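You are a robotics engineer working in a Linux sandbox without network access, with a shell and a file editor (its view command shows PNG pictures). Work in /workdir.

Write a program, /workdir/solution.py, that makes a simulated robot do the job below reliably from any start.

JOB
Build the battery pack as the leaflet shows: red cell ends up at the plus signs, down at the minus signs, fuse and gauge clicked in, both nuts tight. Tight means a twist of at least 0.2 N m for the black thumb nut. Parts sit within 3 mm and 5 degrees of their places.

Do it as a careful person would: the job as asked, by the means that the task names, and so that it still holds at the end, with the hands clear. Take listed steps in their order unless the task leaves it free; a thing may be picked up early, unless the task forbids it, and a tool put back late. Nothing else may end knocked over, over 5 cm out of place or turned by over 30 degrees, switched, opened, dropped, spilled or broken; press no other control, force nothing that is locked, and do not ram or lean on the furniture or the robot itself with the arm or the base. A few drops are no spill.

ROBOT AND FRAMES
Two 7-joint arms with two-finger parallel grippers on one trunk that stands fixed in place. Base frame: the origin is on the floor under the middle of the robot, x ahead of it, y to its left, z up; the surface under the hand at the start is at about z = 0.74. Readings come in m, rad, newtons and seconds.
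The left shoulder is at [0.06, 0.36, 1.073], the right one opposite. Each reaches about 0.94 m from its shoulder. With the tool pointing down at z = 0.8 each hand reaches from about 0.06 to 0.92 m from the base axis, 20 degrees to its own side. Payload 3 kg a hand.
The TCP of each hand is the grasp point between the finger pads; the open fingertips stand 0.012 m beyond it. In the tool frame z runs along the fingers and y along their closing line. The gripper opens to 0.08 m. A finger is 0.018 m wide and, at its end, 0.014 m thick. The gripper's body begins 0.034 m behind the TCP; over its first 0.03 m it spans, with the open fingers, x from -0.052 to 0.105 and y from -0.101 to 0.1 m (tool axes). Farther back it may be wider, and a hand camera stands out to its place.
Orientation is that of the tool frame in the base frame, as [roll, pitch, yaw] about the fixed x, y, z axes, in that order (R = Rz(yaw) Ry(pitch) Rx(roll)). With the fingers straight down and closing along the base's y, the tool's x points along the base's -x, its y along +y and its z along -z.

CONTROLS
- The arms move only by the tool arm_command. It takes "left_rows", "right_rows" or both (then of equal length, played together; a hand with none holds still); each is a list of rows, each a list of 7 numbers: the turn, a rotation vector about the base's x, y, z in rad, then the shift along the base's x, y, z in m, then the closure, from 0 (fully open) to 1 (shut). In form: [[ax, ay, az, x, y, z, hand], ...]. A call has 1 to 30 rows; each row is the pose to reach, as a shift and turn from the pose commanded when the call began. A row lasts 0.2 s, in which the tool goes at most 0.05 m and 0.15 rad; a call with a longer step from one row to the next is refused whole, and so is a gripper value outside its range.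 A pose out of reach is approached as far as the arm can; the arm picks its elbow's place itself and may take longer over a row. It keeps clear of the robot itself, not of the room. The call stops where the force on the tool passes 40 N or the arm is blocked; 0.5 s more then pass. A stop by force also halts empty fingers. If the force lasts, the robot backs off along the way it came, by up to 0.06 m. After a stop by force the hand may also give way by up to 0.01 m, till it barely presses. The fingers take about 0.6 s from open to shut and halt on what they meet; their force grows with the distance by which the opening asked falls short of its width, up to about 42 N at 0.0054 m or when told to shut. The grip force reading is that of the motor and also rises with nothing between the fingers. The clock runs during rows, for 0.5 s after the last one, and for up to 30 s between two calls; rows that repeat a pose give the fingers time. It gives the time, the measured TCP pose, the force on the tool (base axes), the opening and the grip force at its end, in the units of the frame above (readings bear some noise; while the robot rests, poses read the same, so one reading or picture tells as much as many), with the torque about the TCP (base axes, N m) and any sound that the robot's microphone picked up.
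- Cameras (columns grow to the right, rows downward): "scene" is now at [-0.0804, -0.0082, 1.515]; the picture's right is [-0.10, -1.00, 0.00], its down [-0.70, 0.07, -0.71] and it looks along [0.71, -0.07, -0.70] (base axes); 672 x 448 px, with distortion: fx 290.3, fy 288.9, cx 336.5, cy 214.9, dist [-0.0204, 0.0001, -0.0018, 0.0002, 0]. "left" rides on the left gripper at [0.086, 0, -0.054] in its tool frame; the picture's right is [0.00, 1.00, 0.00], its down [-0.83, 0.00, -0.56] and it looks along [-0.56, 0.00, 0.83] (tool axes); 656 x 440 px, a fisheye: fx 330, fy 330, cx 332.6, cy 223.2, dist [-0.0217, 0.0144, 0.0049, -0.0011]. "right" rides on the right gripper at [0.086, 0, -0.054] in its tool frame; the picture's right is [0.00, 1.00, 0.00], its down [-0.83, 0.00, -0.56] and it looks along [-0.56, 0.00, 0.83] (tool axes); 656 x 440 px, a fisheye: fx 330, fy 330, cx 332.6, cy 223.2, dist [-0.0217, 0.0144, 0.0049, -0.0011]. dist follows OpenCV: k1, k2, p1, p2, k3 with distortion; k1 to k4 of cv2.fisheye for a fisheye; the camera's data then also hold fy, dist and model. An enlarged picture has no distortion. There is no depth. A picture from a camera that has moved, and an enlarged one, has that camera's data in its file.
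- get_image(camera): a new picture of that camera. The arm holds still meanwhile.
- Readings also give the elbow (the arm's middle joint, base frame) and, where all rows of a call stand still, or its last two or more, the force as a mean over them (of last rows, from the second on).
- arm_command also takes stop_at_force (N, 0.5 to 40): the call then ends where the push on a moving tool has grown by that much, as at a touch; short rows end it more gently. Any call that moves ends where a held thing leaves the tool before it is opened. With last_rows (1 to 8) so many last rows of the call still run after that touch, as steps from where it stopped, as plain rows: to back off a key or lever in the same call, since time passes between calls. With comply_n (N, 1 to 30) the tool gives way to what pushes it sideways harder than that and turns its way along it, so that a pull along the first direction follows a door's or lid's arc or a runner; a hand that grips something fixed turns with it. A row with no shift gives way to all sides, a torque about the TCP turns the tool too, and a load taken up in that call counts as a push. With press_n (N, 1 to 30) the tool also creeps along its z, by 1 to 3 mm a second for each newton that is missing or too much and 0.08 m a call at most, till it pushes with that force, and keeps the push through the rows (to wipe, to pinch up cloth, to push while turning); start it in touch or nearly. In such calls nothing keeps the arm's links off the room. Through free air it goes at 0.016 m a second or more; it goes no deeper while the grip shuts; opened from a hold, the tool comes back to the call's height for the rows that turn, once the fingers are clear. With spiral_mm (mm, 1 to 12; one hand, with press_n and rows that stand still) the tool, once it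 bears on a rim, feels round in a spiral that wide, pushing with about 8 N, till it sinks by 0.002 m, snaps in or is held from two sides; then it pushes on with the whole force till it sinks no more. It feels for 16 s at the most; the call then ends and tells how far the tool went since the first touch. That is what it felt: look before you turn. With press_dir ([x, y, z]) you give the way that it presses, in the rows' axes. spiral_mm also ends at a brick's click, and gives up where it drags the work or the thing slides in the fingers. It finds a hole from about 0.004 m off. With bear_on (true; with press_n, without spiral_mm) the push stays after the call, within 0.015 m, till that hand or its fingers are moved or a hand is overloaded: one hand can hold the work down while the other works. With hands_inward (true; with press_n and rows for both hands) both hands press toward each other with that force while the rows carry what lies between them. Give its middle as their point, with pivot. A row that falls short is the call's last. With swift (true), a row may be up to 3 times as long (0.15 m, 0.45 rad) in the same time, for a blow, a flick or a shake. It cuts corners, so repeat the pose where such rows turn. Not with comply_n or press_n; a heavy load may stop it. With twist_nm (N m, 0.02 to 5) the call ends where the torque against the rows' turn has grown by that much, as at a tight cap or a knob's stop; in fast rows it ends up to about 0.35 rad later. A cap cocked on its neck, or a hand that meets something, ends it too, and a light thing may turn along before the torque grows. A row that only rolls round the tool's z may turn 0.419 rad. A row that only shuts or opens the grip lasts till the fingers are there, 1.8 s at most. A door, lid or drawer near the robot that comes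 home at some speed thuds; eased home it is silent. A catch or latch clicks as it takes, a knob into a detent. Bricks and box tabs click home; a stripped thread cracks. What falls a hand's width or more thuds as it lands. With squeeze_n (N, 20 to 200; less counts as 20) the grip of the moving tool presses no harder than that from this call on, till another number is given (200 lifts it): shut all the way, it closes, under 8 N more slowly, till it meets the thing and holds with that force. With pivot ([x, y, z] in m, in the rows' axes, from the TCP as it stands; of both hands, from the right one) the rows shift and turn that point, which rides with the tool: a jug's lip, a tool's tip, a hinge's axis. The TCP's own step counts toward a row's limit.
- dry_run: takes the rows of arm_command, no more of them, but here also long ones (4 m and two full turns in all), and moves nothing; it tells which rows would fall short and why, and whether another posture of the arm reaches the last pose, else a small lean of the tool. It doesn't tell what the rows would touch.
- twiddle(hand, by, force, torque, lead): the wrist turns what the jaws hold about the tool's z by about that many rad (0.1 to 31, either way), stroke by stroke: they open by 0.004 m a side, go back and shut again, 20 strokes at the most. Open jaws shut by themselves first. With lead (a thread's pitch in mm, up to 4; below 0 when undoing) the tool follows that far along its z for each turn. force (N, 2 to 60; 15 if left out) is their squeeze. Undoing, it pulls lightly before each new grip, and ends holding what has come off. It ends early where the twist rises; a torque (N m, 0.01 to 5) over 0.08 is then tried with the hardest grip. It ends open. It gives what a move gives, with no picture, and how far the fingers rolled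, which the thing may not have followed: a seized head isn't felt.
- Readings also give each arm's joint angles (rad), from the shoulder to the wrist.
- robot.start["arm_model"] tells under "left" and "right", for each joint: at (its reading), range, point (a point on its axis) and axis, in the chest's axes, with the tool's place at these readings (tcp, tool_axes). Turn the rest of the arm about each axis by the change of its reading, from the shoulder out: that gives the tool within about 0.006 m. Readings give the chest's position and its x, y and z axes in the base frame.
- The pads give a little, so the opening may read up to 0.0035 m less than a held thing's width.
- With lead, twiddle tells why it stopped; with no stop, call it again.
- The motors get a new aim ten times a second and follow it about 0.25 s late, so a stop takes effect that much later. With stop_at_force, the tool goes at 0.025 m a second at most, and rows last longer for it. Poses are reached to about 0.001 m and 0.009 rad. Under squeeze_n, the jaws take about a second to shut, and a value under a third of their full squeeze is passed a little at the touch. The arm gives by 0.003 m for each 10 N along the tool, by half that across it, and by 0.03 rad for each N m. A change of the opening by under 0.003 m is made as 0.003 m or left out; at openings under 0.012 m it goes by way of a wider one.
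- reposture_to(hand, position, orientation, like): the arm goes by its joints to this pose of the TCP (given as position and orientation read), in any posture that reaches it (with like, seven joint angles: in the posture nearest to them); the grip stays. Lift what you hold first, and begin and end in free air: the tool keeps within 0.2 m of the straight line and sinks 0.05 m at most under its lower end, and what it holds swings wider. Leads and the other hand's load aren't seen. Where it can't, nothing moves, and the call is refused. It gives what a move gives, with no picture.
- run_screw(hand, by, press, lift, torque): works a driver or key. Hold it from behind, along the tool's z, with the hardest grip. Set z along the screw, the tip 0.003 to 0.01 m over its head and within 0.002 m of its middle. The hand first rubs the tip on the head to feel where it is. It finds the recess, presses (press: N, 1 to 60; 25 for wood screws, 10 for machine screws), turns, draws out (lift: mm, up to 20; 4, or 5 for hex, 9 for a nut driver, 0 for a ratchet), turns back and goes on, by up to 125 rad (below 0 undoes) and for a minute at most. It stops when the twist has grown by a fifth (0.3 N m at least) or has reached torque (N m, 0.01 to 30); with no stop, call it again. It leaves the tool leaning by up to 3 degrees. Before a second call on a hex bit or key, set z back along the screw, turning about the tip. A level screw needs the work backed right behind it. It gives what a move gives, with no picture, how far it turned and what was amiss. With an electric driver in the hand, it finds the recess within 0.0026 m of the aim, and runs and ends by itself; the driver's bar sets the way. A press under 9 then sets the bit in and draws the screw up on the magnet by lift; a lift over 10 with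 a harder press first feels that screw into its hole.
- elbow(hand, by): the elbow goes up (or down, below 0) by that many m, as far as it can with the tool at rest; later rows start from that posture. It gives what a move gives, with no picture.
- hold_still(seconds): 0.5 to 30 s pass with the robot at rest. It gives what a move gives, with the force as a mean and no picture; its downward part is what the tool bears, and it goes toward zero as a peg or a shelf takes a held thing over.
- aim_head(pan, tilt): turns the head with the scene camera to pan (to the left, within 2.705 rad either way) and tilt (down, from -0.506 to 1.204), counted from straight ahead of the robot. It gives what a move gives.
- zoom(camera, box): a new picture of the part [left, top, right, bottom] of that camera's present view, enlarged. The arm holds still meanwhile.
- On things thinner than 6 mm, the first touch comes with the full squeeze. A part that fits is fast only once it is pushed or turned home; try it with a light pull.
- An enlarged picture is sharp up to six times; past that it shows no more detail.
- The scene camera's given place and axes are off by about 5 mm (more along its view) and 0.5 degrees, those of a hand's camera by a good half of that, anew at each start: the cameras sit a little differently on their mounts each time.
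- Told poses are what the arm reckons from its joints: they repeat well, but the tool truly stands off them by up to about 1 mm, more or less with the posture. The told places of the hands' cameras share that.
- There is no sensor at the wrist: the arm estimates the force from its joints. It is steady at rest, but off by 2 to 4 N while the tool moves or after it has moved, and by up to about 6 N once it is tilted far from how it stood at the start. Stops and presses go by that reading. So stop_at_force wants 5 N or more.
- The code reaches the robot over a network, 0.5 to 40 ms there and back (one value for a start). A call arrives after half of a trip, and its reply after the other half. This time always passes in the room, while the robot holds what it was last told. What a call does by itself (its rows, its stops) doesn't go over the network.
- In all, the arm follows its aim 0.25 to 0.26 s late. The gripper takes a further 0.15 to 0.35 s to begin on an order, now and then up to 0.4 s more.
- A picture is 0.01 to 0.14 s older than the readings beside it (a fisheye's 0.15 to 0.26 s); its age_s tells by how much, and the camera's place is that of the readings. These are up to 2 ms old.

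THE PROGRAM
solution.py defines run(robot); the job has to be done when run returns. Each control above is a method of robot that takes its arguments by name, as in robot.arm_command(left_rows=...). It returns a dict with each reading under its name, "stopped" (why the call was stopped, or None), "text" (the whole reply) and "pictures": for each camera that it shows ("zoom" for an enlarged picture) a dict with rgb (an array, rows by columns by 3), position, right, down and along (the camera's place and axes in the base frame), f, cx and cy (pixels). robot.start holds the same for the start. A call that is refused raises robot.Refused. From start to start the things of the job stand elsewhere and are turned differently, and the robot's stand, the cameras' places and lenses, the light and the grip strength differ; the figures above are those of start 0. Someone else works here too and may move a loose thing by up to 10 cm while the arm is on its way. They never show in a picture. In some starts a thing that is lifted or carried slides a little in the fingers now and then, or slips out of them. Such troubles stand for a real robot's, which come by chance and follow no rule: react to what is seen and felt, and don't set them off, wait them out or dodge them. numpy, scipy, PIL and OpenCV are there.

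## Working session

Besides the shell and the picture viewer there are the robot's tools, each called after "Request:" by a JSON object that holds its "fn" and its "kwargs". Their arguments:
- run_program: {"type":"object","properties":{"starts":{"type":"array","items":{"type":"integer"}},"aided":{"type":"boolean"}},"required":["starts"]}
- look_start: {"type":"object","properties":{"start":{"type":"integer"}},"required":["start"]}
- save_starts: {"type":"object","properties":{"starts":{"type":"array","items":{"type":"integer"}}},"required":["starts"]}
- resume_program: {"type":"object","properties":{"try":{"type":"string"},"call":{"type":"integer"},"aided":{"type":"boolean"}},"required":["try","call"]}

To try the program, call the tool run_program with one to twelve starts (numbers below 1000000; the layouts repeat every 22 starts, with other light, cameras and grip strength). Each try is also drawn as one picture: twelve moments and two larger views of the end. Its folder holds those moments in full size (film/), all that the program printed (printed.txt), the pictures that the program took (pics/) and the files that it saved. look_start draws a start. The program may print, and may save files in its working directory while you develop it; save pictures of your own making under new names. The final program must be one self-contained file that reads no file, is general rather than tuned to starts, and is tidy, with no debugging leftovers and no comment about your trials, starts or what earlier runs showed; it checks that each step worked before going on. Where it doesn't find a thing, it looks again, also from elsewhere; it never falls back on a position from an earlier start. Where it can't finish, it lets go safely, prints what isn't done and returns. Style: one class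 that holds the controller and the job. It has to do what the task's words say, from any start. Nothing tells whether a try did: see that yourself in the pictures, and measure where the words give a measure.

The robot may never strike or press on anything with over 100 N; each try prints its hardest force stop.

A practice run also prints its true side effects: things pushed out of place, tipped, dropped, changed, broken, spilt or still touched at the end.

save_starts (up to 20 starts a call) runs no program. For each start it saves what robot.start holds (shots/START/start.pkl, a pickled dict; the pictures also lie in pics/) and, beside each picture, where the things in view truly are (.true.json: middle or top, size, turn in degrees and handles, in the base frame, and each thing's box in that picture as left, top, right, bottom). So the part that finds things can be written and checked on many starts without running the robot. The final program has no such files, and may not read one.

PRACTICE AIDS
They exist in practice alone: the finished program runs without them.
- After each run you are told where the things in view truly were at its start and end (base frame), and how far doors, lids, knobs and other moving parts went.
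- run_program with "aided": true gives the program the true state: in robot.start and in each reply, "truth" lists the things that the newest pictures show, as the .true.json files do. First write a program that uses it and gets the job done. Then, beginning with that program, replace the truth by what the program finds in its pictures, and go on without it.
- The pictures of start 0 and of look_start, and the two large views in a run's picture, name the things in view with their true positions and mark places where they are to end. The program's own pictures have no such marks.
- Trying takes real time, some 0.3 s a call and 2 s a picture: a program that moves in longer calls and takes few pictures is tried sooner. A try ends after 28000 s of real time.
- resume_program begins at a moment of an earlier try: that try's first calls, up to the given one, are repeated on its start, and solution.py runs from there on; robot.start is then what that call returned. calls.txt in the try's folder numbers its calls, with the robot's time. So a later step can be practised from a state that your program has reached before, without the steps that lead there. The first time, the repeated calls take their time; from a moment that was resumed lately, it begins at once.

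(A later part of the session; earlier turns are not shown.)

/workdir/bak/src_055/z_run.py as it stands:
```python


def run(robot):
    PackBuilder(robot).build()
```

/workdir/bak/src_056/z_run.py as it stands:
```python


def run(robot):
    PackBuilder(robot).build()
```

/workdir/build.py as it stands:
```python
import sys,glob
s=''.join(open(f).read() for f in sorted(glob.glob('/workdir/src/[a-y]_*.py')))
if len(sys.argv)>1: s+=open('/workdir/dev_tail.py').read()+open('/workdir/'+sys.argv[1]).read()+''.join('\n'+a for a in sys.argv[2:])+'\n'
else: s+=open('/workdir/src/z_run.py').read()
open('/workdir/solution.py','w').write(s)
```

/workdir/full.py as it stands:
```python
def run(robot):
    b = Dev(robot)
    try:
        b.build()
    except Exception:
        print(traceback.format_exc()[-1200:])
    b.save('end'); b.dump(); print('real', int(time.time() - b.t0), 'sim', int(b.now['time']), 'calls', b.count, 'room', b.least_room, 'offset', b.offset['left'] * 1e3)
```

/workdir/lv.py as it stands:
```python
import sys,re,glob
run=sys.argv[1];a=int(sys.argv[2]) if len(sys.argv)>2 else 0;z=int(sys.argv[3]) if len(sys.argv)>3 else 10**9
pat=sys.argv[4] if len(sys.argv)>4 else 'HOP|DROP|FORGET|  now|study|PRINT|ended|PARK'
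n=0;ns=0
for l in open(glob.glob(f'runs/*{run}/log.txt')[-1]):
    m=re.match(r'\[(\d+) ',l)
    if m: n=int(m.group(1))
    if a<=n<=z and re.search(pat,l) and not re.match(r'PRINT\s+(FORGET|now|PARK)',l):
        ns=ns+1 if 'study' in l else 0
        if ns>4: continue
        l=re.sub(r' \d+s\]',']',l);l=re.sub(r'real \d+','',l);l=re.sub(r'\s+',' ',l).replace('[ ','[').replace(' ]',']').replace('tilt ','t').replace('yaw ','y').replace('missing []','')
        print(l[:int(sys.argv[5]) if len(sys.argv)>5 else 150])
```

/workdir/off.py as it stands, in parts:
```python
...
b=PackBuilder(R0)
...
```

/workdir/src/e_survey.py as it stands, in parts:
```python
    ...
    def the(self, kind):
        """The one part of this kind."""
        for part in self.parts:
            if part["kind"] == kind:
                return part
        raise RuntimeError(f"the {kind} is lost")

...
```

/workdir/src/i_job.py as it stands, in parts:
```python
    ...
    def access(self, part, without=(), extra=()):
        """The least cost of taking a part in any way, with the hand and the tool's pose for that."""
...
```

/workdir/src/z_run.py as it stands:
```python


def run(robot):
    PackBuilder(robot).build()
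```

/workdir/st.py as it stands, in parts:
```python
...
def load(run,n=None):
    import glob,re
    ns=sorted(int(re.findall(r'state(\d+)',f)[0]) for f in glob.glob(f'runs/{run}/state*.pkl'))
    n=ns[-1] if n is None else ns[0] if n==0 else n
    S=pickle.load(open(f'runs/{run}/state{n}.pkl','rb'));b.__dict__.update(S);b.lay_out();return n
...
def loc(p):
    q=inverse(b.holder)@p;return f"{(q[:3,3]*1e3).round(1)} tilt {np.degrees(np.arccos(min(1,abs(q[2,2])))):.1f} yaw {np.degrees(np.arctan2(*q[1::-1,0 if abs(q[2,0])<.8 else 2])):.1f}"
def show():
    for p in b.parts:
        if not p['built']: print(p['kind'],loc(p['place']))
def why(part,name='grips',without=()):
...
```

```bash
cd /workdir; python lv.py 057_start58 0 2000 '' 190 | grep -v "fit link v [0-9]* [0-9]* " | head -60; python lv.py 056_start58 0 175 '' 170 | head -40
```

```text
[359] STATE 359 
[359] HOP link left stage rough cost 8.05 lean 14 14 from [-31.8 57.2 0.] t0.1 y104.9 
[362] fit link v 362 0.00 moved [0. 0. 0.] [0. 0. 0.] 
[362] fit link v 362 0.00 moved [0. 0. 0.] [0. 0. 0.] 
[366] study link [-32.3 54.7 4.1] t7.4 y103.7 0.75 
[367] ended [-32.3 54.7 4.1] t7.4 y103.7 
[367] STATE 367 
[367] HOP link left stage rough cost 7.68 lean 1 6 from [-32.3 54.7 4.1] t7.4 y103.7 
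[369] fit link v 369 0.00 moved [0. 0. 0.] [0. 0. 0.] 
[369] fit link v 369 0.00 moved [0. 0. 0.] [0. 0. 0.] 
[371] elbow left 0.33 [0.5 1. -0.1 1. -0. 1.2 1.8] tool moved 0.33 
[375] study link [-31.7 54.8 3.2] t7.1 y103.5 0.86 
[378] lower short 0.22 xy [-0.1 0.1] F [3.3 -2.3 2.2] 
[379] lower short -0.18 xy [0.1 -0.2] F [4.2 -1.9 2.6] 
[380] jaws 0.00 -> 17.50 
[382] grip link v 382 best 0.91 n 1 moved [0.4 0.2 -0.1] [1.2 1.9 16.2] 
[384] stoptext stopped in row 8 (left hand): the force on the tool changed by as much as was asked; the commanded pose now lies on the row's line, as far along as the tool got 
[384] lower STOP short 5.32 xy [0.8 -0.1] F [2. -2.8 1.6] 
[385] jaws 29.01 -> 28.70 
[387] locate v 387 0.93 [-210.1 30.3 0.] t0.1 y74.2 off 0.28 
[391] locate v 389 391 0.84 [-209.8 30.5 0.2] t0.1 y74.2 off 0.54 
[391] ended [-209.8 30.4 0.] t0.1 y74.2 
[391] STATE 391 
[391] HOP link left goal cost 0.00 lean 0 0 from [-209.8 30.4 0.] t0.1 y74.2 
[393] fit link v 393 0.92 moved [-0.2 0.2 -0.] [-0. -0. 0.] 
[395] lower short 0.39 xy [-0.4 -0.1] F [1.9 -1.7 0.7] 
[396] lower short -0.01 xy [-0.4 -0.1] F [0.5 -1.2 1.4] 
[397] jaws 0.00 -> 17.80 
[399] grip link v 399 best 0.74 n 1 moved [0.3 0.5 0.3] [-0.1 -0.1 0.] 
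[399] fit frame v 399 0.85 moved [-0.4 0.3 0.4] [-0.1 -0. -0.3] 
[401] lower short -0.20 xy [-0.1 -0.4] F [-0.1 -1.3 2.1] 
[402] jaws 26.00 -> 25.70 
[404] locate v 404 0.94 [-23.9 -0.4 70.8] t0.1 y-0.5 off 0.44 
[404] ended [-23.9 -0.4 70.8] t0.1 y-0.5 built 
[404] STATE 404 end 
[7] elbow right 0.49 [0.2 0.6 0.3 1.6 0.1 0.8 -0.9] tool moved 0.41 
[30] elbow left 0.89 [0.9 0.8 -0.5 1.4 0. 1.1 1.6] tool moved 0.22 
[47] elbow right 0.46 [0.5 1. -0.2 1.1 -0.1 0.9 1.] tool moved 0.25 
[49] study fuse [152.2 127.3 1.3] t89.4 y69.3 0.82 
[57] fit gauge v 55 57 0.06 moved [0.4 -0.1 -0.7] [-0.1 4.5 -7.2] 
[57] fit gauge v 55 57 0.11 moved [3.2 -1.8 -0.5] [-14.4 13.2 14.3] 
[57] fit gauge v 55 57 0.19 moved [3.1 2.9 -0.7] [-2.7 -7.3 0.2] 
[57] fit gauge v 55 57 0.17 moved [3.5 3. -1.] [-3.8 -6.5 -0.6] 
[57] fit gauge v 55 57 0.10 moved [1.9 -0.2 0.3] [-16.5 12.6 12.5] 
[57] fit gauge v 55 57 0.17 moved [5.7 -1.9 -2.1] [-5.9 -1.4 4.5] 
[57] fit gauge v 55 57 0.19 moved [2.7 4. -1.5] [-9.6 -2.7 4.3] 
[57] fit gauge v 55 57 0.17 moved [2.7 4.1 -1.4] [-9.3 -3.1 4.5] 
[57] fit gauge v 55 57 0.17 moved [5.9 -1.6 -1.6] [-6.5 -4.3 6.1] 
[57] fit gauge v 55 57 0.18 moved [0.1 0. -0.3] [-1.4 -1.5 0.5] 
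[57] fit gauge v 55 57 0.16 moved [-0.3 0.1 -0.2] [-2.9 -5.1 2.2] 
[57] fit gauge v 55 57 0.16 moved [-0. 0.2 0.] [-0.6 -0.9 0.4] 
[57] fit gauge v 55 57 0.19 moved [-0.1 0.2 0.1] [-0.3 -1.2 0.6] 
[57] fit gauge v 55 57 0.17 moved [-0.3 0.4 -0.] [3.7 1.4 0.1] 
[57] fit gauge v 55 57 0.17 moved [0.3 -0. 0.2] [-2.8 -2. 0.3] 
[57] fit gauge v 55 57 0.15 moved [0.2 -0.1 0.3] [-2.4 -4. 1.9] 
[57] fit gauge v 55 57 0.15 moved [0.5 -0.3 -0.1] [-2.6 -2.4 0.7] 
[57] study gauge [70.9 -119.7 16.9] t12.2 y-64.7 0.19 
[57] route right True [1.1, 1.0] 
[59] elbow right 0.53 [0.2 -0.6 -0.3 2.7 -0.2 1. 0.] tool moved 0.55 
[67] fit gauge v 65 67 0.12 moved [2.2 2. -0.5] [-3.4 -17. 19.4] 
[67] fit gauge v 65 67 0.11 moved [-1.5 -2.9 -0.5] [-1.4 -5.7 -2.] 
[67] fit gauge v 65 67 0.14 moved [-4.6 1.2 -1.] [-9.9 -1.4 -7.3] 
[67] fit gauge v 65 67 0.14 moved [-4.8 1.1 -0.3] [-7.9 1.6 -8.] 
[67] fit gauge v 65 67 0.11 moved [-1.4 -2.3 -1.2] [11. 0.3 0.8] 
[67] fit gauge v 65 67 0.11 moved [-1.3 -2.5 1.] [-4.8 1.5 -0.6] 
[67] fit gauge v 65 67 0.16 moved [-0.1 2.2 -1.3] [-4. 2.7 -0.7] 
[67] fit gauge v 65 67 0.17 moved [-0.1 2. -2.2] [-6.2 -1.1 0.1] 
[67] fit gauge v 65 67 0.13 moved [-2.7 -1.7 3.1] [-2. -5.4 4.] 
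[67] fit gauge v 65 67 0.17 moved [0.2 0.1 -0.7] [-4.5 -1.7 -1.] 
[67] fit gauge v 65 67 0.21 moved [0.4 0.3 -1.2] [-8.6 -2.3 -2.4] 
[67] fit gauge v 65 67 0.10 moved [0.5 -0.6 0.4] [-1.5 -4.6 0.8] 
[67] fit gauge v 65 67 0.13 moved [1. -0.1 -0.5] [0.5 -4.4 2.6] 
[67] fit gauge v 65 67 0.13 moved [0.2 0.1 0.1] [-0.7 -2. 0.7] 
[67] fit gauge v 65 67 0.13 moved [0. -0.2 0.4] [-4.9 -1.3 -1.3] 
[67] fit gauge v 65 67 0.14 moved [0.4 0.3 0.1] [-1.1 0.6 -0.6] Exception ignored on flushing sys.stdout:
BrokenPipeError: [Errno 32] Broken pipe
```

```bash
cd /workdir; cp -r src bak/src_058; awk 'length>120' src/*.py; python build.py full.py
```

```text
(no output)
```

Request:
{"fn": "run_program", "kwargs": {"starts": [57,77,78,79,80,81,82,83,84,85,86,87]}}

```text
start 57: the program ran to its end; ended at 1183 s after 654 calls; force stops 0; side effects: none; picture: runs/058_start57/film.png
truly, at the start (base frame, m): pack cell middle [0.606, 0.268, 0.78], turned 99.0 degrees; pack cell middle [0.6, 0.181, 0.78], turned -90.0 degrees; pack cell middle [0.6, 0.127, 0.78], turned -90.0 degrees; pack cell middle [0.564, 0.038, 0.78], turned -140.0 degrees; pack cell middle [0.662, 0.235, 0.78], turned -90.0 degrees; pack cell middle [0.687, 0.163, 0.78], turned 42.0 degrees; pack cell middle [0.662, 0.127, 0.78], turned -90.0 degrees; pack cell middle [0.662, 0.073, 0.78], turned -90.0 degrees; cell frame middle [0.772, 0.086, 0.758], turned 15.0 degrees; link plate middle [0.604, -0.023, 0.753], turned 55.0 degrees; link plate middle [0.806, -0.104, 0.753], turned 37.0 degrees; protection board middle [0.605, -0.335, 0.763], turned -90.0 degrees; pack hood middle [0.802, -0.327, 0.764], turned -90.0 degrees; pack fuse middle [0.66, -0.23, 0.751], turned 20.0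 degrees; gauge module middle [0.708, -0.414, 0.754], turned -149.0 degrees; black thumb nut middle [0.658, -0.39, 0.756], turned -79.0 degrees
truly, at the end (base frame, m): pack cell middle [0.737, -0.064, 0.786], turned 159.0 degrees; pack cell middle [0.737, -0.088, 0.786], turned -120.0 degrees; pack cell middle [0.737, -0.135, 0.786], turned -161.0 degrees; pack cell middle [0.713, -0.111, 0.786], turned -171.0 degrees; pack cell middle [0.714, -0.136, 0.786], turned -121.0 degrees; pack cell middle [0.713, -0.063, 0.786], turned -63.0 degrees; pack cell middle [0.737, -0.112, 0.786], turned -120.0 degrees; pack cell middle [0.713, -0.088, 0.786], turned -90.0 degrees; cell frame middle [0.725, -0.099, 0.818], turned -90.0 degrees; link plate middle [0.725, -0.123, 0.824], turned 0.0 degrees; link plate middle [0.725, -0.076, 0.824], turned -180.0 degrees; protection board middle [0.725, -0.1, 0.836], turned -90.0 degrees; pack hood middle [0.725, -0.1, 0.842], turned -90.0 degrees; pack fuse middle [0.715, -0.066, 0.842], turned 90.0 degrees; gauge module middle [0.714, -0.134, 0.843], turned -90.0 degrees; black thumb nut middle [0.725, -0.162, 0.866], turned -48.0 degrees
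[143] the cell slipped out of the fingers
[151] FORGET cell [-27.3 -19.9 113.8] tilt 0.3 yaw 76.3
[153]   now cell [-86.6 -49.3  32. ] tilt 0.0 yaw 90.0 missing []
[653] The pack is built.
[654] real 2133 sim 1182 calls 654 room (0.045, 59) offset [ 0.3 -0.4  0.6]

start 77: the program ran to its end; ended at 419 s after 226 calls; force stops 0; side effects: none; picture: runs/058_start77/film.png
truly, at the start (base frame, m): pack cell middle [0.6, 0.425, 0.78], turned 14.0 degrees; pack cell middle [0.65, 0.331, 0.78], turned -90.0 degrees; pack cell middle [0.65, 0.277, 0.78], turned -90.0 degrees; pack cell middle [0.595, 0.158, 0.78], turned 22.0 degrees; pack cell middle [0.712, 0.385, 0.78], turned -90.0 degrees; pack cell middle [0.712, 0.331, 0.78], turned -90.0 degrees; pack cell middle [0.712, 0.277, 0.78], turned -90.0 degrees; pack cell middle [0.712, 0.223, 0.78], turned -90.0 degrees; cell frame middle [0.784, 0.321, 0.758], turned 71.0 degrees; link plate middle [0.885, 0.228, 0.753], turned 3.0 degrees; link plate middle [0.751, 0.175, 0.753], turned -86.0 degrees; protection board middle [0.668, -0.192, 0.763], turned -70.0 degrees; pack hood middle [0.806, -0.311, 0.764], turned 7.0 degrees; pack fuse middle [0.888, -0.119, 0.751], turned 144.0 degrees; gauge module middle [0.741, -0.406, 0.746], turned 16.0 degrees; black thumb nut middle [0.768, -0.232, 0.756], turned 76.0 degrees
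truly, at the end (base frame, m): pack cell middle [0.787, 0.087, 0.786], turned -77.0 degrees; pack cell middle [0.787, 0.015, 0.786], turned -149.0 degrees; pack cell middle [0.763, 0.014, 0.786], turned -121.0 degrees; pack cell middle [0.763, 0.087, 0.786], turned -68.0 degrees; pack cell middle [0.763, 0.062, 0.786], turned -121.0 degrees; pack cell middle [0.763, 0.039, 0.786], turned -121.0 degrees; pack cell middle [0.787, 0.039, 0.786], turned -121.0 degrees; pack cell middle [0.787, 0.063, 0.786], turned -90.0 degrees; cell frame middle [0.775, 0.051, 0.818], turned 90.0 degrees; link plate middle [0.775, 0.075, 0.824], turned 0.0 degrees; link plate middle [0.775, 0.026, 0.824], turned -90.0 degrees; protection board middle [0.775, 0.05, 0.836], turned -90.0 degrees; pack hood middle [0.806, -0.311, 0.764], turned 7.0 degrees; pack fuse middle [0.881, -0.054, 0.751], turned 158.0 degrees; gauge module middle [0.741, -0.406, 0.746], turned 16.0 degrees; black thumb nut middle [0.768, -0.232, 0.756], turned 76.0 degrees
[217] FORGET fuse [170.6 112.1   2.7] tilt 90.0 yaw 53.9
[225]   now fuse [106.7 105.    2.7] tilt 90.0 yaw -112.4 missing []
[225] Stopped: there is no way to fit the fuse. Not done: fuse, gauge, hood, thumb nuts.
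[226] real 698 sim 418 calls 226 room (0.076, 191) offset [1.3 1.3 0.4]

start 78: the program ran to its end; ended at 1341 s after 734 calls; force stops 0; side effects: none; picture: runs/058_start78/film.png
truly, at the start (base frame, m): pack cell middle [0.511, 0.357, 0.78], turned -113.0 degrees; pack cell middle [0.55, 0.281, 0.78], turned -90.0 degrees; pack cell middle [0.55, 0.227, 0.78], turned -90.0 degrees; pack cell middle [0.587, 0.136, 0.78], turned 131.0 degrees; pack cell middle [0.612, 0.335, 0.78], turned -90.0 degrees; pack cell middle [0.612, 0.281, 0.78], turned -90.0 degrees; pack cell middle [0.612, 0.227, 0.78], turned -90.0 degrees; pack cell middle [0.612, 0.173, 0.78], turned -90.0 degrees; cell frame middle [0.686, 0.262, 0.758], turned 103.0 degrees; link plate middle [0.543, 0.075, 0.753], turned -99.0 degrees; link plate middle [0.553, -0.056, 0.753], turned -123.0 degrees; protection board middle [0.555, -0.235, 0.763], turned -90.0 degrees; pack hood middle [0.773, -0.32, 0.764], turned 109.0 degrees; pack fuse middle [0.711, -0.16, 0.751], turned 125.0 degrees; gauge module middle [0.674, -0.242, 0.754], turned -152.0 degrees; black thumb nut middle [0.621, -0.303, 0.756], turned -69.0 degrees
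truly, at the end (base frame, m): pack cell middle [0.687, -0.011, 0.786], turned -143.0 degrees; pack cell middle [0.663, -0.035, 0.786], turned -121.0 degrees; pack cell middle [0.687, -0.035, 0.786], turned 57.0 degrees; pack cell middle [0.663, -0.011, 0.786], turned 125.0 degrees; pack cell middle [0.663, 0.013, 0.786], turned -120.0 degrees; pack cell middle [0.663, 0.037, 0.786], turned 151.0 degrees; pack cell middle [0.687, 0.037, 0.786], turned -135.0 degrees; pack cell middle [0.687, 0.013, 0.786], turned -104.0 degrees; cell frame middle [0.675, 0.001, 0.818], turned 90.0 degrees; link plate middle [0.675, -0.023, 0.824], turned 178.0 degrees; link plate middle [0.676, 0.025, 0.824], turned -93.0 degrees; protection board middle [0.676, 0.001, 0.836], turned -90.0 degrees; pack hood middle [0.676, 0.001, 0.842], turned -90.0 degrees; pack fuse middle [0.666, 0.035, 0.842], turned 90.0 degrees; gauge module middle [0.665, -0.033, 0.842], turned -90.0 degrees; black thumb nut middle [0.675, -0.061, 0.866], turned -33.0 degrees
[130] the cell slipped out of the fingers
[134] FORGET cell [-80.4 -47.8 114.1] tilt 0.1 yaw 79.9
[140]   now cell [-127.2  -35.9    9.2] tilt 90.0 yaw -103.6 missing []
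[281] FORGET fuse [162.1  33.4   2.6] tilt 90.0 yaw -144.8
[289]   now fuse [161.9  26.    2.7] tilt 90.0 yaw -102.8 missing []
[297] the fuse slipped out of the fingers
[301] FORGET fuse [109.8  -4.2 122.5] tilt 89.9 yaw -68.5
[307]   now fuse [125.8   3.7   2.7] tilt 90.0 yaw -79.0 missing []
[733] The pack is built.
[734] real 2337 sim 1341 calls 734 room (0.078, 326) offset [ 0.3  1.5 -0.5]

start 79: the program ran to its end; ended at 1192 s after 648 calls; force stops 0; side effects: none; picture: runs/058_start79/film.png
truly, at the start (base frame, m): pack cell middle [0.606, 0.268, 0.78], turned 99.0 degrees; pack cell middle [0.6, 0.181, 0.78], turned -90.0 degrees; pack cell middle [0.6, 0.127, 0.78], turned -90.0 degrees; pack cell middle [0.564, 0.038, 0.78], turned -140.0 degrees; pack cell middle [0.662, 0.235, 0.78], turned -90.0 degrees; pack cell middle [0.687, 0.163, 0.78], turned 42.0 degrees; pack cell middle [0.662, 0.127, 0.78], turned -90.0 degrees; pack cell middle [0.662, 0.073, 0.78], turned -90.0 degrees; cell frame middle [0.772, 0.086, 0.758], turned 15.0 degrees; link plate middle [0.604, -0.023, 0.753], turned 55.0 degrees; link plate middle [0.806, -0.104, 0.753], turned 37.0 degrees; protection board middle [0.605, -0.335, 0.763], turned -90.0 degrees; pack hood middle [0.802, -0.327, 0.764], turned -90.0 degrees; pack fuse middle [0.66, -0.23, 0.751], turned 20.0 degrees; gauge module middle [0.708, -0.414, 0.754], turned -149.0 degrees; black thumb nut middle [0.658, -0.39, 0.756], turned -79.0 degrees
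truly, at the end (base frame, m): pack cell middle [0.737, -0.063, 0.786], turned 158.0 degrees; pack cell middle [0.736, -0.088, 0.786], turned -123.0 degrees; pack cell middle [0.713, -0.088, 0.786], turned -105.0 degrees; pack cell middle [0.713, -0.111, 0.786], turned -169.0 degrees; pack cell middle [0.713, -0.136, 0.786], turned -120.0 degrees; pack cell middle [0.713, -0.063, 0.786], turned -49.0 degrees; pack cell middle [0.737, -0.112, 0.786], turned -122.0 degrees; pack cell middle [0.737, -0.136, 0.786], turned -104.0 degrees; cell frame middle [0.725, -0.1, 0.818], turned -90.0 degrees; link plate middle [0.725, -0.124, 0.824], turned 179.0 degrees; link plate middle [0.725, -0.076, 0.824], turned 89.0 degrees; protection board middle [0.725, -0.1, 0.836], turned -90.0 degrees; pack hood middle [0.725, -0.1, 0.842], turned -90.0 degrees; pack fuse middle [0.715, -0.066, 0.842], turned 90.0 degrees; gauge module middle [0.714, -0.134, 0.842], turned -90.0 degrees; black thumb nut middle [0.725, -0.162, 0.866], turned -46.0 degrees
[647] The pack is built.
[648] real 2102 sim 1191 calls 648 room (0.046, 57) offset [-0.8  0.5  0.8]

start 80: the program ran to its end; ended at 1175 s after 626 calls; force stops 0; side effects: none; picture: runs/058_start80/film.png
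truly, at the start (base frame, m): pack cell middle [0.546, 0.422, 0.78], turned -98.0 degrees; pack cell middle [0.6, 0.331, 0.78], turned -90.0 degrees; pack cell middle [0.6, 0.277, 0.78], turned -90.0 degrees; pack cell middle [0.576, 0.211, 0.78], turned 32.0 degrees; pack cell middle [0.662, 0.385, 0.78], turned -90.0 degrees; pack cell middle [0.662, 0.331, 0.78], turned -90.0 degrees; pack cell middle [0.662, 0.277, 0.78], turned -90.0 degrees; pack cell middle [0.662, 0.223, 0.78], turned -90.0 degrees; cell frame middle [0.756, 0.257, 0.758], turned 41.0 degrees; link plate middle [0.602, -0.017, 0.753], turned -66.0 degrees; link plate middle [0.811, 0.073, 0.753], turned 10.0 degrees; protection board middle [0.555, -0.202, 0.759], turned 121.0 degrees; pack hood middle [0.81, -0.27, 0.764], turned 125.0 degrees; pack fuse middle [0.853, -0.099, 0.751], turned 159.0 degrees; gauge module middle [0.611, -0.329, 0.754], turned -140.0 degrees; black thumb nut middle [0.688, -0.246, 0.756], turned -90.0 degrees
truly, at the end (base frame, m): pack cell middle [0.714, 0.087, 0.786], turned 125.0 degrees; pack cell middle [0.737, 0.014, 0.786], turned -180.0 degrees; pack cell middle [0.714, 0.014, 0.786], turned -121.0 degrees; pack cell middle [0.713, 0.039, 0.786], turned 17.0 degrees; pack cell middle [0.737, 0.062, 0.786], turned -120.0 degrees; pack cell middle [0.737, 0.038, 0.786], turned -120.0 degrees; pack cell middle [0.738, 0.086, 0.786], turned -149.0 degrees; pack cell middle [0.714, 0.063, 0.786], turned -102.0 degrees; cell frame middle [0.726, 0.05, 0.818], turned 90.0 degrees; link plate middle [0.726, 0.075, 0.824], turned 0.0 degrees; link plate middle [0.726, 0.026, 0.824], turned 90.0 degrees; protection board middle [0.726, 0.05, 0.836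], turned -90.0 degrees; pack hood middle [0.726, 0.05, 0.842], turned -90.0 degrees; pack fuse middle [0.716, 0.084, 0.842], turned 90.0 degrees; gauge module middle [0.715, 0.017, 0.843], turned -90.0 degrees; black thumb nut middle [0.725, 0.112, 0.866], turned -41.0 degrees
[625] The pack is built.
[626] real 2198 sim 1175 calls 626 room (0.034, 60) offset [ 0.4 -0.1  0.5]

start 81: the program ran to its end; ended at 1175 s after 623 calls; force stops 0; side effects: none; picture: runs/058_start81/film.png
truly, at the start (base frame, m): pack cell middle [0.565, 0.381, 0.78], turned -75.0 degrees; pack cell middle [0.6, 0.331, 0.78], turned -90.0 degrees; pack cell middle [0.6, 0.277, 0.78], turned -90.0 degrees; pack cell middle [0.562, 0.199, 0.78], turned 109.0 degrees; pack cell middle [0.662, 0.385, 0.78], turned -90.0 degrees; pack cell middle [0.662, 0.331, 0.78], turned -90.0 degrees; pack cell middle [0.697, 0.263, 0.78], turned 47.0 degrees; pack cell middle [0.662, 0.223, 0.78], turned -90.0 degrees; cell frame middle [0.8, 0.247, 0.758], turned 89.0 degrees; link plate middle [0.657, 0.153, 0.753], turned 92.0 degrees; link plate middle [0.608, -0.065, 0.753], turned -88.0 degrees; protection board middle [0.591, -0.22, 0.763], turned -70.0 degrees; pack hood middle [0.828, -0.234, 0.764], turned 178.0 degrees; pack fuse middle [0.8, -0.151, 0.751], turned -63.0 degrees; gauge module middle [0.598, -0.316, 0.754], turned 9.0 degrees; black thumb nut middle [0.688, -0.246, 0.756], turned -90.0 degrees
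truly, at the end (base frame, m): pack cell middle [0.737, 0.039, 0.786], turned -102.0 degrees; pack cell middle [0.737, 0.014, 0.786], turned -180.0 degrees; pack cell middle [0.713, 0.015, 0.786], turned -120.0 degrees; pack cell middle [0.713, 0.039, 0.786], turned 95.0 degrees; pack cell middle [0.737, 0.063, 0.786], turned -119.0 degrees; pack cell middle [0.737, 0.086, 0.786], turned -150.0 degrees; pack cell middle [0.713, 0.087, 0.786], turned -57.0 degrees; pack cell middle [0.713, 0.063, 0.786], turned -104.0 degrees; cell frame middle [0.725, 0.051, 0.818], turned 90.0 degrees; link plate middle [0.725, 0.074, 0.824], turned 179.0 degrees; link plate middle [0.725, 0.026, 0.824], turned -89.0 degrees; protection board middle [0.725, 0.051, 0.836], turned -90.0 degrees; pack hood middle [0.725, 0.05, 0.842], turned -90.0 degrees; pack fuse middle [0.715, 0.085, 0.842], turned 90.0 degrees; gauge module middle [0.715, 0.017, 0.842], turned -90.0 degrees; black thumb nut middle [0.725, -0.011, 0.866], turned -74.0 degrees
[622] The pack is built.
[623] real 2248 sim 1174 calls 623 room (0.104, 245) offset [ 0.1  0.1 -0.1]

start 82: the program ran to its end; ended at 1176 s after 649 calls; force stops 0; side effects: none; picture: runs/058_start82/film.png
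truly, at the start (base frame, m): pack cell middle [0.53, 0.333, 0.78], turned 77.0 degrees; pack cell middle [0.55, 0.231, 0.78], turned -90.0 degrees; pack cell middle [0.55, 0.177, 0.78], turned -90.0 degrees; pack cell middle [0.508, 0.119, 0.78], turned 43.0 degrees; pack cell middle [0.612, 0.285, 0.78], turned -90.0 degrees; pack cell middle [0.612, 0.231, 0.78], turned -90.0 degrees; pack cell middle [0.588, 0.166, 0.78], turned 108.0 degrees; pack cell middle [0.612, 0.123, 0.78], turned -90.0 degrees; cell frame middle [0.722, 0.159, 0.758], turned -54.0 degrees; link plate middle [0.552, 0.045, 0.753], turned 128.0 degrees; link plate middle [0.58, -0.126, 0.753], turned -134.0 degrees; protection board middle [0.528, -0.304, 0.762], turned -89.0 degrees; pack hood middle [0.762, -0.338, 0.764], turned -163.0 degrees; pack fuse middle [0.668, -0.222, 0.751], turned 163.0 degrees; gauge module middle [0.553, -0.441, 0.752], turned 127.0 degrees; black thumb nut middle [0.602, -0.32, 0.756], turned 114.0 degrees
truly, at the end (base frame, m): pack cell middle [0.663, -0.014, 0.786], turned -43.0 degrees; pack cell middle [0.687, -0.038, 0.786], turned -105.0 degrees; pack cell middle [0.663, -0.038, 0.786], turned -104.0 degrees; pack cell middle [0.663, -0.062, 0.786], turned 28.0 degrees; pack cell middle [0.663, -0.086, 0.786], turned -120.0 degrees; pack cell middle [0.688, -0.062, 0.786], turned -105.0 degrees; pack cell middle [0.687, -0.014, 0.786], turned 64.0 degrees; pack cell middle [0.687, -0.087, 0.786], turned -105.0 degrees; cell frame middle [0.676, -0.051, 0.818], turned -90.0 degrees; link plate middle [0.676, -0.075, 0.824], turned 90.0 degrees; link plate middle [0.676, -0.027, 0.824], turned -90.0 degrees; protection board middle [0.675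, -0.051, 0.836], turned -90.0 degrees; pack hood middle [0.675, -0.051, 0.842], turned -90.0 degrees; pack fuse middle [0.665, -0.017, 0.842], turned 90.0 degrees; gauge module middle [0.665, -0.085, 0.842], turned -90.0 degrees; black thumb nut middle [0.675, 0.012, 0.866], turned 140.0 degrees
[648] The pack is built.
[649] real 2283 sim 1176 calls 649 room (0.089, 262) offset [-0.2 -0.7  0.1]

start 83: the program ran to its end; ended at 1359 s after 752 calls; force stops 1, the hardest at 40 N; side effects: none; picture: runs/058_start83/film.png
truly, at the start (base frame, m): pack cell middle [0.599, 0.375, 0.78], turned 33.0 degrees; pack cell middle [0.65, 0.331, 0.78], turned -90.0 degrees; pack cell middle [0.65, 0.277, 0.78], turned -90.0 degrees; pack cell middle [0.669, 0.155, 0.78], turned 56.0 degrees; pack cell middle [0.712, 0.385, 0.78], turned -90.0 degrees; pack cell middle [0.712, 0.331, 0.78], turned -90.0 degrees; pack cell middle [0.712, 0.277, 0.78], turned -90.0 degrees; pack cell middle [0.712, 0.223, 0.78], turned -90.0 degrees; cell frame middle [0.819, 0.334, 0.758], turned 21.0 degrees; link plate middle [0.598, 0.01, 0.753], turned -97.0 degrees; link plate middle [0.69, 0.001, 0.753], turned -30.0 degrees; protection board middle [0.617, -0.195, 0.76], turned 145.0 degrees; pack hood middle [0.873, -0.238, 0.764], turned 159.0 degrees; pack fuse middle [0.817, -0.08, 0.751], turned -111.0 degrees; gauge module middle [0.67, -0.291, 0.754], turned -136.0 degrees; black thumb nut middle [0.738, -0.246, 0.756], turned -90.0 degrees
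truly, at the end (base frame, m): pack cell middle [0.764, 0.038, 0.786], turned 3.0 degrees; pack cell middle [0.788, 0.062, 0.786], turned -105.0 degrees; pack cell middle [0.764, 0.014, 0.786], turned -120.0 degrees; pack cell middle [0.788, 0.087, 0.786], turned -4.0 degrees; pack cell middle [0.764, 0.062, 0.786], turned -120.0 degrees; pack cell middle [0.763, 0.086, 0.786], turned 165.0 degrees; pack cell middle [0.788, 0.039, 0.786], turned -120.0 degrees; pack cell middle [0.788, 0.014, 0.786], turned -149.0 degrees; cell frame middle [0.776, 0.05, 0.818], turned -90.0 degrees; link plate middle [0.776, 0.074, 0.824], turned -91.0 degrees; link plate middle [0.776, 0.026, 0.824], turned -89.0 degrees; protection board middle [0.776, 0.051, 0.836], turned -90.0 degrees; pack hood middle [0.776, 0.051, 0.842], turned -90.0 degrees; pack fuse middle [0.766, 0.085, 0.843], turned 90.0 degrees; gauge module middle [0.765, 0.017, 0.843], turned -90.0 degrees; black thumb nut middle [0.775, 0.113, 0.866], turned 179.0 degrees
[302] the link slipped out of the fingers
[306] FORGET link [  23.  -129.5   88.4] tilt 0.1 yaw 174.8
[308]   now link [  40.7 -180.6    0. ] tilt 0.0 yaw 174.3 missing []
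[471] the nut slipped out of the fingers
[475] FORGET nut [298.4 -15.8  95.9] tilt 1.8 yaw 126.3
[477]   now nut [358.9 -19.8   0. ] tilt 0.0 yaw 114.4 missing []
[751] The pack is built.
[752] real 2487 sim 1359 calls 752 room (0.015, 75) offset [-0.4  0.5  0.2]

start 84: the program ran to its end; ended at 1282 s after 695 calls; force stops 0; side effects: none; picture: runs/058_start84/film.png
truly, at the start (base frame, m): pack cell middle [0.607, 0.31, 0.78], turned 102.0 degrees; pack cell middle [0.65, 0.231, 0.78], turned -90.0 degrees; pack cell middle [0.65, 0.177, 0.78], turned -90.0 degrees; pack cell middle [0.676, 0.059, 0.78], turned 65.0 degrees; pack cell middle [0.712, 0.285, 0.78], turned -90.0 degrees; pack cell middle [0.712, 0.231, 0.78], turned -90.0 degrees; pack cell middle [0.788, 0.213, 0.78], turned 12.0 degrees; pack cell middle [0.712, 0.123, 0.78], turned -90.0 degrees; cell frame middle [0.858, 0.212, 0.758], turned -98.0 degrees; link plate middle [0.613, -0.167, 0.753], turned 8.0 degrees; link plate middle [0.856, 0.015, 0.753], turned -137.0 degrees; protection board middle [0.636, -0.344, 0.762], turned -161.0 degrees; pack hood middle [0.828, -0.285, 0.764], turned -90.0 degrees; pack fuse middle [0.77, -0.185, 0.751], turned -38.0 degrees; gauge module middle [0.77, -0.497, 0.746], turned 147.0 degrees; black thumb nut middle [0.743, -0.354, 0.756], turned 46.0 degrees
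truly, at the end (base frame, m): pack cell middle [0.788, -0.013, 0.786], turned 26.0 degrees; pack cell middle [0.764, -0.085, 0.786], turned -125.0 degrees; pack cell middle [0.764, -0.037, 0.786], turned -105.0 degrees; pack cell middle [0.764, -0.061, 0.786], turned 50.0 degrees; pack cell middle [0.788, -0.085, 0.786], turned -15.0 degrees; pack cell middle [0.764, -0.013, 0.786], turned 149.0 degrees; pack cell middle [0.788, -0.061, 0.786], turned -10.0 degrees; pack cell middle [0.788, -0.037, 0.786], turned -90.0 degrees; cell frame middle [0.776, -0.049, 0.818], turned -90.0 degrees; link plate middle [0.776, -0.072, 0.824], turned 0.0 degrees; link plate middle [0.776, -0.025, 0.824], turned -90.0 degrees; protection board middle [0.776, -0.049, 0.836], turned -90.0 degrees; pack hood middle [0.776, -0.049, 0.842], turned -90.0 degrees; pack fuse middle [0.766, -0.015, 0.842], turned 90.0 degrees; gauge module middle [0.765, -0.083, 0.843], turned -90.0 degrees; black thumb nut middle [0.776, -0.111, 0.866], turned 63.0 degrees
[694] The pack is built.
[695] real 2299 sim 1282 calls 695 room (0.048, 79) offset [-0.4  0.2  0.6]

start 85: the program ran to its end; ended at 1595 s after 849 calls; force stops 2, the hardest at 44 N; side effects: none; picture: runs/058_start85/film.png
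truly, at the start (base frame, m): pack cell middle [0.625, 0.19, 0.772], turned 113.0 degrees; pack cell middle [0.7, 0.181, 0.78], turned -90.0 degrees; pack cell middle [0.7, 0.127, 0.78], turned -90.0 degrees; pack cell middle [0.664, 0.025, 0.78], turned -145.0 degrees; pack cell middle [0.762, 0.235, 0.78], turned -90.0 degrees; pack cell middle [0.762, 0.181, 0.78], turned -90.0 degrees; pack cell middle [0.762, 0.127, 0.78], turned -90.0 degrees; pack cell middle [0.762, 0.073, 0.78], turned -90.0 degrees; cell frame middle [0.86, 0.198, 0.758], turned -19.0 degrees; link plate middle [0.797, -0.214, 0.753], turned 96.0 degrees; link plate middle [0.681, -0.048, 0.753], turned -39.0 degrees; protection board middle [0.705, -0.335, 0.763], turned -90.0 degrees; pack hood middle [0.932, -0.391, 0.764], turned 160.0 degrees; pack fuse middle [0.906, -0.284, 0.751], turned -145.0 degrees; gauge module middle [0.729, -0.502, 0.75], turned 35.0 degrees; black thumb nut middle [0.741, -0.436, 0.756], turned 75.0 degrees
truly, at the end (base frame, m): pack cell middle [0.814, -0.112, 0.786], turned 129.0 degrees; pack cell middle [0.813, -0.136, 0.786], turned -165.0 degrees; pack cell middle [0.814, -0.088, 0.786], turned -79.0 degrees; pack cell middle [0.814, -0.064, 0.786], turned -129.0 degrees; pack cell middle [0.837, -0.136, 0.786], turned -120.0 degrees; pack cell middle [0.837, -0.064, 0.786], turned -75.0 degrees; pack cell middle [0.837, -0.111, 0.786], turned -168.0 degrees; pack cell middle [0.838, -0.087, 0.786], turned -90.0 degrees; cell frame middle [0.825, -0.1, 0.818], turned -90.0 degrees; link plate middle [0.826, -0.075, 0.824], turned 91.0 degrees; link plate middle [0.825, -0.124, 0.824], turned 1.0 degrees; protection board middle [0.826,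 -0.1, 0.836], turned -90.0 degrees; pack hood middle [0.826, -0.1, 0.842], turned -90.0 degrees; pack fuse middle [0.816, -0.066, 0.842], turned -90.0 degrees; gauge module middle [0.814, -0.134, 0.842], turned -90.0 degrees; black thumb nut middle [0.825, -0.038, 0.866], turned 114.0 degrees
[198] the cell slipped out of the fingers
[202] FORGET cell [-223.1 -121.6  106.6] tilt 0.2 yaw 90.0
[205]   now cell [-225.8 -125.    32.5] tilt 0.0 yaw 0.0 missing []
[281] the frame slipped out of the fingers
[291] FORGET frame [  51.5 -110.4   35.4] tilt 0.1 yaw 150.1
[293]   now frame [  55.2 -108.6    0. ] tilt 0.0 yaw 147.2 missing []
[377] the left hand was stopped on its way: stopped in row 3 (right hand): the force on the tool passed its limit at 44 N (the readings are from after the stop); the commanded pose is now the measured one
[378] PARK
[392] FORGET fuse [-100.1 -131.5   13.2] tilt 6.0 yaw 30.1
[399]   now fuse [ -96.9 -136.7    2.7] tilt 90.0 yaw 29.1 missing []
[494] FORGET gauge [ -92.4 -125.9   20.4] tilt 83.0 yaw 119.7
[500]   now gauge [ -93.5 -125.7    6.5] tilt 90.0 yaw 119.5 missing []
[848] The pack is built.
[849] real 2845 sim 1594 calls 849 room (0.034, 407) offset [-1.2  0.6  0.4]

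start 86: the program ran to its end; ended at 1174 s after 647 calls; force stops 0; side effects: none; picture: runs/058_start86/film.png
truly, at the start (base frame, m): pack cell middle [0.6, 0.335, 0.78], turned -90.0 degrees; pack cell middle [0.6, 0.281, 0.78], turned -90.0 degrees; pack cell middle [0.6, 0.227, 0.78], turned -90.0 degrees; pack cell middle [0.6, 0.173, 0.78], turned -90.0 degrees; pack cell middle [0.662, 0.335, 0.78], turned -90.0 degrees; pack cell middle [0.688, 0.286, 0.78], turned -164.0 degrees; pack cell middle [0.662, 0.227, 0.78], turned -90.0 degrees; pack cell middle [0.662, 0.173, 0.78], turned -90.0 degrees; cell frame middle [0.801, 0.3, 0.758], turned 3.0 degrees; link plate middle [0.839, 0.117, 0.753], turned -1.0 degrees; link plate middle [0.621, 0.013, 0.753], turned -116.0 degrees; protection board middle [0.587, -0.359, 0.755], turned -126.0 degrees; pack hood middle [0.778, -0.235, 0.764], turned -90.0 degrees; pack fuse middle [0.615, -0.212, 0.751], turned -77.0 degrees; gauge module middle [0.778, -0.342, 0.754], turned 85.0 degrees; black thumb nut middle [0.847, -0.279, 0.756], turned 69.0 degrees
truly, at the end (base frame, m): pack cell middle [0.738, -0.011, 0.786], turned -120.0 degrees; pack cell middle [0.714, -0.035, 0.786], turned -120.0 degrees; pack cell middle [0.737, 0.013, 0.786], turned -105.0 degrees; pack cell middle [0.714, -0.011, 0.786], turned -104.0 degrees; pack cell middle [0.738, -0.035, 0.786], turned -180.0 degrees; pack cell middle [0.713, 0.037, 0.786], turned 91.0 degrees; pack cell middle [0.737, 0.037, 0.786], turned -135.0 degrees; pack cell middle [0.714, 0.013, 0.786], turned -105.0 degrees; cell frame middle [0.725, 0.001, 0.818], turned -90.0 degrees; link plate middle [0.725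, 0.025, 0.824], turned 90.0 degrees; link plate middle [0.726, -0.023, 0.824], turned -180.0 degrees; protection board middle [0.725, 0.001, 0.836], turned -90.0 degrees; pack hood middle [0.725, 0.001, 0.842], turned -90.0 degrees; pack fuse middle [0.715, 0.035, 0.842], turned 90.0 degrees; black thumb nut middle [0.725, 0.062, 0.866], turned 126.0 degrees; black thumb nut middle [0.726, -0.062, 0.866], turned -96.0 degrees
[646] The pack is built.
[647] real 2161 sim 1173 calls 647 room (0.038, 193) offset [ 0.   0.3 -0. ]

start 87: the program ran to its end; ended at 757 s after 387 calls; force stops 0; side effects: none; picture: runs/058_start87/film.png
truly, at the start (base frame, m): pack cell middle [0.577, 0.382, 0.78], turned 140.0 degrees; pack cell middle [0.55, 0.331, 0.78], turned -90.0 degrees; pack cell middle [0.55, 0.277, 0.78], turned -90.0 degrees; pack cell middle [0.516, 0.214, 0.78], turned 65.0 degrees; pack cell middle [0.612, 0.385, 0.78], turned -90.0 degrees; pack cell middle [0.692, 0.33, 0.78], turned 75.0 degrees; pack cell middle [0.612, 0.277, 0.78], turned -90.0 degrees; pack cell middle [0.612, 0.223, 0.78], turned -90.0 degrees; cell frame middle [0.722, 0.262, 0.758], turned -178.0 degrees; link plate middle [0.576, 0.151, 0.753], turned -14.0 degrees; link plate middle [0.588, -0.07, 0.753], turned 73.0 degrees; protection board middle [0.53, -0.253, 0.762], turned -112.0 degrees; pack hood middle [0.744, -0.288, 0.764], turned -156.0 degrees; pack fuse middle [0.687, -0.129, 0.751], turned 175.0 degrees; gauge module middle [0.638, -0.182, 0.76], turned -90.0 degrees; black thumb nut middle [0.638, -0.246, 0.756], turned -90.0 degrees
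truly, at the end (base frame, m): pack cell middle [0.663, 0.086, 0.786], turned 20.0 degrees; pack cell middle [0.663, 0.014, 0.786], turned -121.0 degrees; pack cell middle [0.687, 0.014, 0.786], turned 173.0 degrees; pack cell middle [0.687, 0.038, 0.786], turned 50.0 degrees; pack cell middle [0.688, 0.062, 0.786], turned -120.0 degrees; pack cell middle [0.664, 0.038, 0.786], turned 45.0 degrees; pack cell middle [0.687, 0.086, 0.786], turned -166.0 degrees; pack cell middle [0.663, 0.062, 0.786], turned -105.0 degrees; cell frame middle [0.676, 0.05, 0.818], turned 90.0 degrees; link plate middle [0.675, 0.026, 0.824], turned -91.0 degrees; link plate middle [0.676, 0.073, 0.824], turned 89.0 degrees; protection board middle [0.676, 0.05, 0.836], turned -90.0 degrees; pack hood middle [0.744, -0.288, 0.764], turned -156.0 degrees; pack fuse middle [0.666, 0.083, 0.842], turned 90.0 degrees; gauge module middle [0.638, -0.182, 0.76], turned -90.0 degrees; black thumb nut middle [0.638, -0.246, 0.756], turned -90.0 degrees
[386] Stopped: there is no way to fit the gauge. Not done: gauge, hood, thumb nuts.
[387] real 1215 sim 756 calls 387 room (0.098, 113) offset [ 0.3 -1.  -0.8]
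```

```bash
cd /workdir; export OMP_NUM_THREADS=1; python lv.py 058_start87 0 2000 'HOP (fuse|gauge|board)|study|FORGET|now' 170; cat > g6.py <<'E'
exec(open('st.py').read())
for run in sys.argv[1:]:
    load(run,0);print(run,[loc(p['place']) for p in b.parts if p['kind']=='gauge'],[p['place'][:3,:3].round(2) for p in b.parts if p['kind']=='gauge'])
load(sys.argv[1]);show();g=b.the('gauge');why(g);print(b.access(g)[:2])
E
python g6.py 058_start87 056_start65 052_start21 054_start43; echo; python lv.py 058_start85 355 380 '' 260 | grep -v " fit "; grep -n "stoptext\|reply" runs/058_start85/log.txt runs/058_start83/log.txt | grep -i "limit\|40" | cut -c1-260
```

```text
[43] study cell [-226.6 -125. 31.7] t0.7 y7.8 0.54 
[48] study fuse [181.4 11.4 2.8] t89.7 y84.7 0.83 
[58] study gauge [115.1 -79.1 1.4] t76.9 y88.3 0.18 
[68] study gauge [119.4 -78.9 3.4] t57.8 y-13.6 0.35 
[280] HOP board right goal cost 0.02 lean 5 0 from [301.8 -145.2 7.3] t4.9 y-22.1 
[294] HOP fuse right stage cost 11.34 lean 15 15 from [181.4 11.4 2.6] t90.0 y84.7 
[308] stoptext stopped in row 8 (right hand): the force on the tool changed by as much as was asked; the commanded pose now lies on the row's line, as far along as the to
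[311] HOP fuse left nest cost 7.63 lean 50 34 from [89.9 -140.3 2.7] t90.0 y-120.9 
[346] HOP fuse right goal cost 0.00 lean 0 0 from [165. -35.7 8.2] t0.0 y-0.1 
058_start87 ['[105.2 185.5   6. ] tilt 17.3 yaw 177.8'] [array([[ 0.04,  0.96,  0.29],
       [ 1.  , -0.02, -0.08],
       [-0.07,  0.29, -0.95]])]
056_start65 ['[231.9 -37.3   9.1] tilt 1.2 yaw 0.0'] [array([[ 0.  ,  1.  ,  0.02],
       [-1.  ,  0.  ,  0.  ],
       [ 0.  , -0.02,  1.  ]])]
052_start21 ['[232.1 -36.9   8.7] tilt 0.5 yaw -0.0'] [array([[-0.  ,  1.  ,  0.01],
       [-1.  , -0.  ,  0.  ],
       [ 0.  , -0.01,  1.  ]])]
054_start43 ['[232.  -37.1   9.2] tilt 0.5 yaw 0.1'] [array([[ 0.  ,  1.  ,  0.01],
       [-1.  ,  0.  , -0.  ],
       [-0.  , -0.01,  1.  ]])]
hood [337.1  68.9   0. ] tilt 0.0 yaw -65.5
nut [295.3 -37.1   0. ] tilt 0.0 yaw 94.1
nut [433.6  32.2  -8.1] tilt 0.0 yaw 105.0
gauge [105.2 185.5   6. ] tilt 17.3 yaw 177.8
left grips reach 0 of 24 []
right grips reach 0 of 24 []
(np.float64(inf), 'left')

[356] grip fuse v 356 best 0.94 n 1 moved [0.6 -0.8 -1.2] [-6.6 -1.4 -6.6] 
[358] stoptext stopped in row 9 (right hand): the force on the tool changed by as much as was asked; the commanded pose now lies on the row's line, as far along as the tool got 
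[358] lower STOP short 4.01 xy [-0.1 -0.1] F [0.5 -0.3 1.1] 
[359] jaws 30.08 -> 29.90 
[361] locate v 361 0.94 [-29.7 -130.3 2.1] t89.2 y122.1 off 0.80 
[361] ended [-29.7 -130.3 2.7] t90.0 y122.2 
[361] STATE 361 
[361] HOP fuse right nest cost 7.65 lean 50 37 from [-29.7 -130.3 2.7] t90.0 y122.2 
[363] elbow right 0.97 [0.9 1. -0.4 1.5 -0.7 1. -1.] tool moved 0.12 
[367] lower short 0.54 xy [0.6 -0.1] F [0.6 0.8 1.3] 
[368] lower short 1.44 xy [0.5 -0.3] F [1. -0.3 3.2] 
[370] jaws 0.00 -> 17.70 
[372] grip fuse v 372 best 0.85 n 1 moved [-0.2 0.5 0.7] [0.1 9.7 -0.7] 
[373] line_up 0.91 tip [-0.1 -0.5 6.5] [-11. -0.7 1.1] values [-1.4 0.5 -0.6 0. -0.2 -0. -0.4 -0.1 -0.1 -0. 0.9 0.8 0. 0. 0. 0. 0. 0.] 
[376] reply: the force on the tool passed its limit at 44 N (the readings are from after the stop) {} 
[376] stoptext stopped in row 3 (right hand): the force on the tool passed its limit at 44 N (the readings are from after the stop); the commanded pose is now the measured one 
[377] reply: the force on the tool passed its limit at 40 N (the readings are from after the stop) {} 
[377] stoptext stopped in row 1 (right hand): the force on the tool passed its limit at 40 N (the readings are from after the stop); the commanded pose is now the measured one 
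PRINT the left hand was stopped on its way: stopped in row 3 (right hand): the force on the tool passed its limit at 44 N (the readings are from after the stop); the commanded pose is now the measured one 
[378] PARK 
runs/058_start85/log.txt:477:[376 741s]   reply: the force on the tool passed its limit at 44 N (the readings are from after the stop) {}
runs/058_start85/log.txt:478:[376 741s]   stoptext stopped in row 3 (right hand): the force on the tool passed its limit at 44 N (the readings are from after the stop); the commanded pose is now the measured one
runs/058_start85/log.txt:479:[377 742s]   reply: the force on the tool passed its limit at 40 N (the readings are from after the stop) {}
runs/058_start85/log.txt:480:[377 742s]   stoptext stopped in row 1 (right hand): the force on the tool passed its limit at 40 N (the readings are from after the stop); the commanded pose is now the measured one
runs/058_start83/log.txt:97:[174 324s]   reply: the force on the tool passed its limit at 40 N (the readings are from after the stop) {}
runs/058_start83/log.txt:98:[174 324s]   stoptext stopped in row 10 (left hand): the force on the tool passed its limit at 40 N (the readings are from after the stop); the commanded pose is now the measured one
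runs/058_start83/log.txt:447:[740 1342s]   reply: the torque grew by the amount asked {}
```

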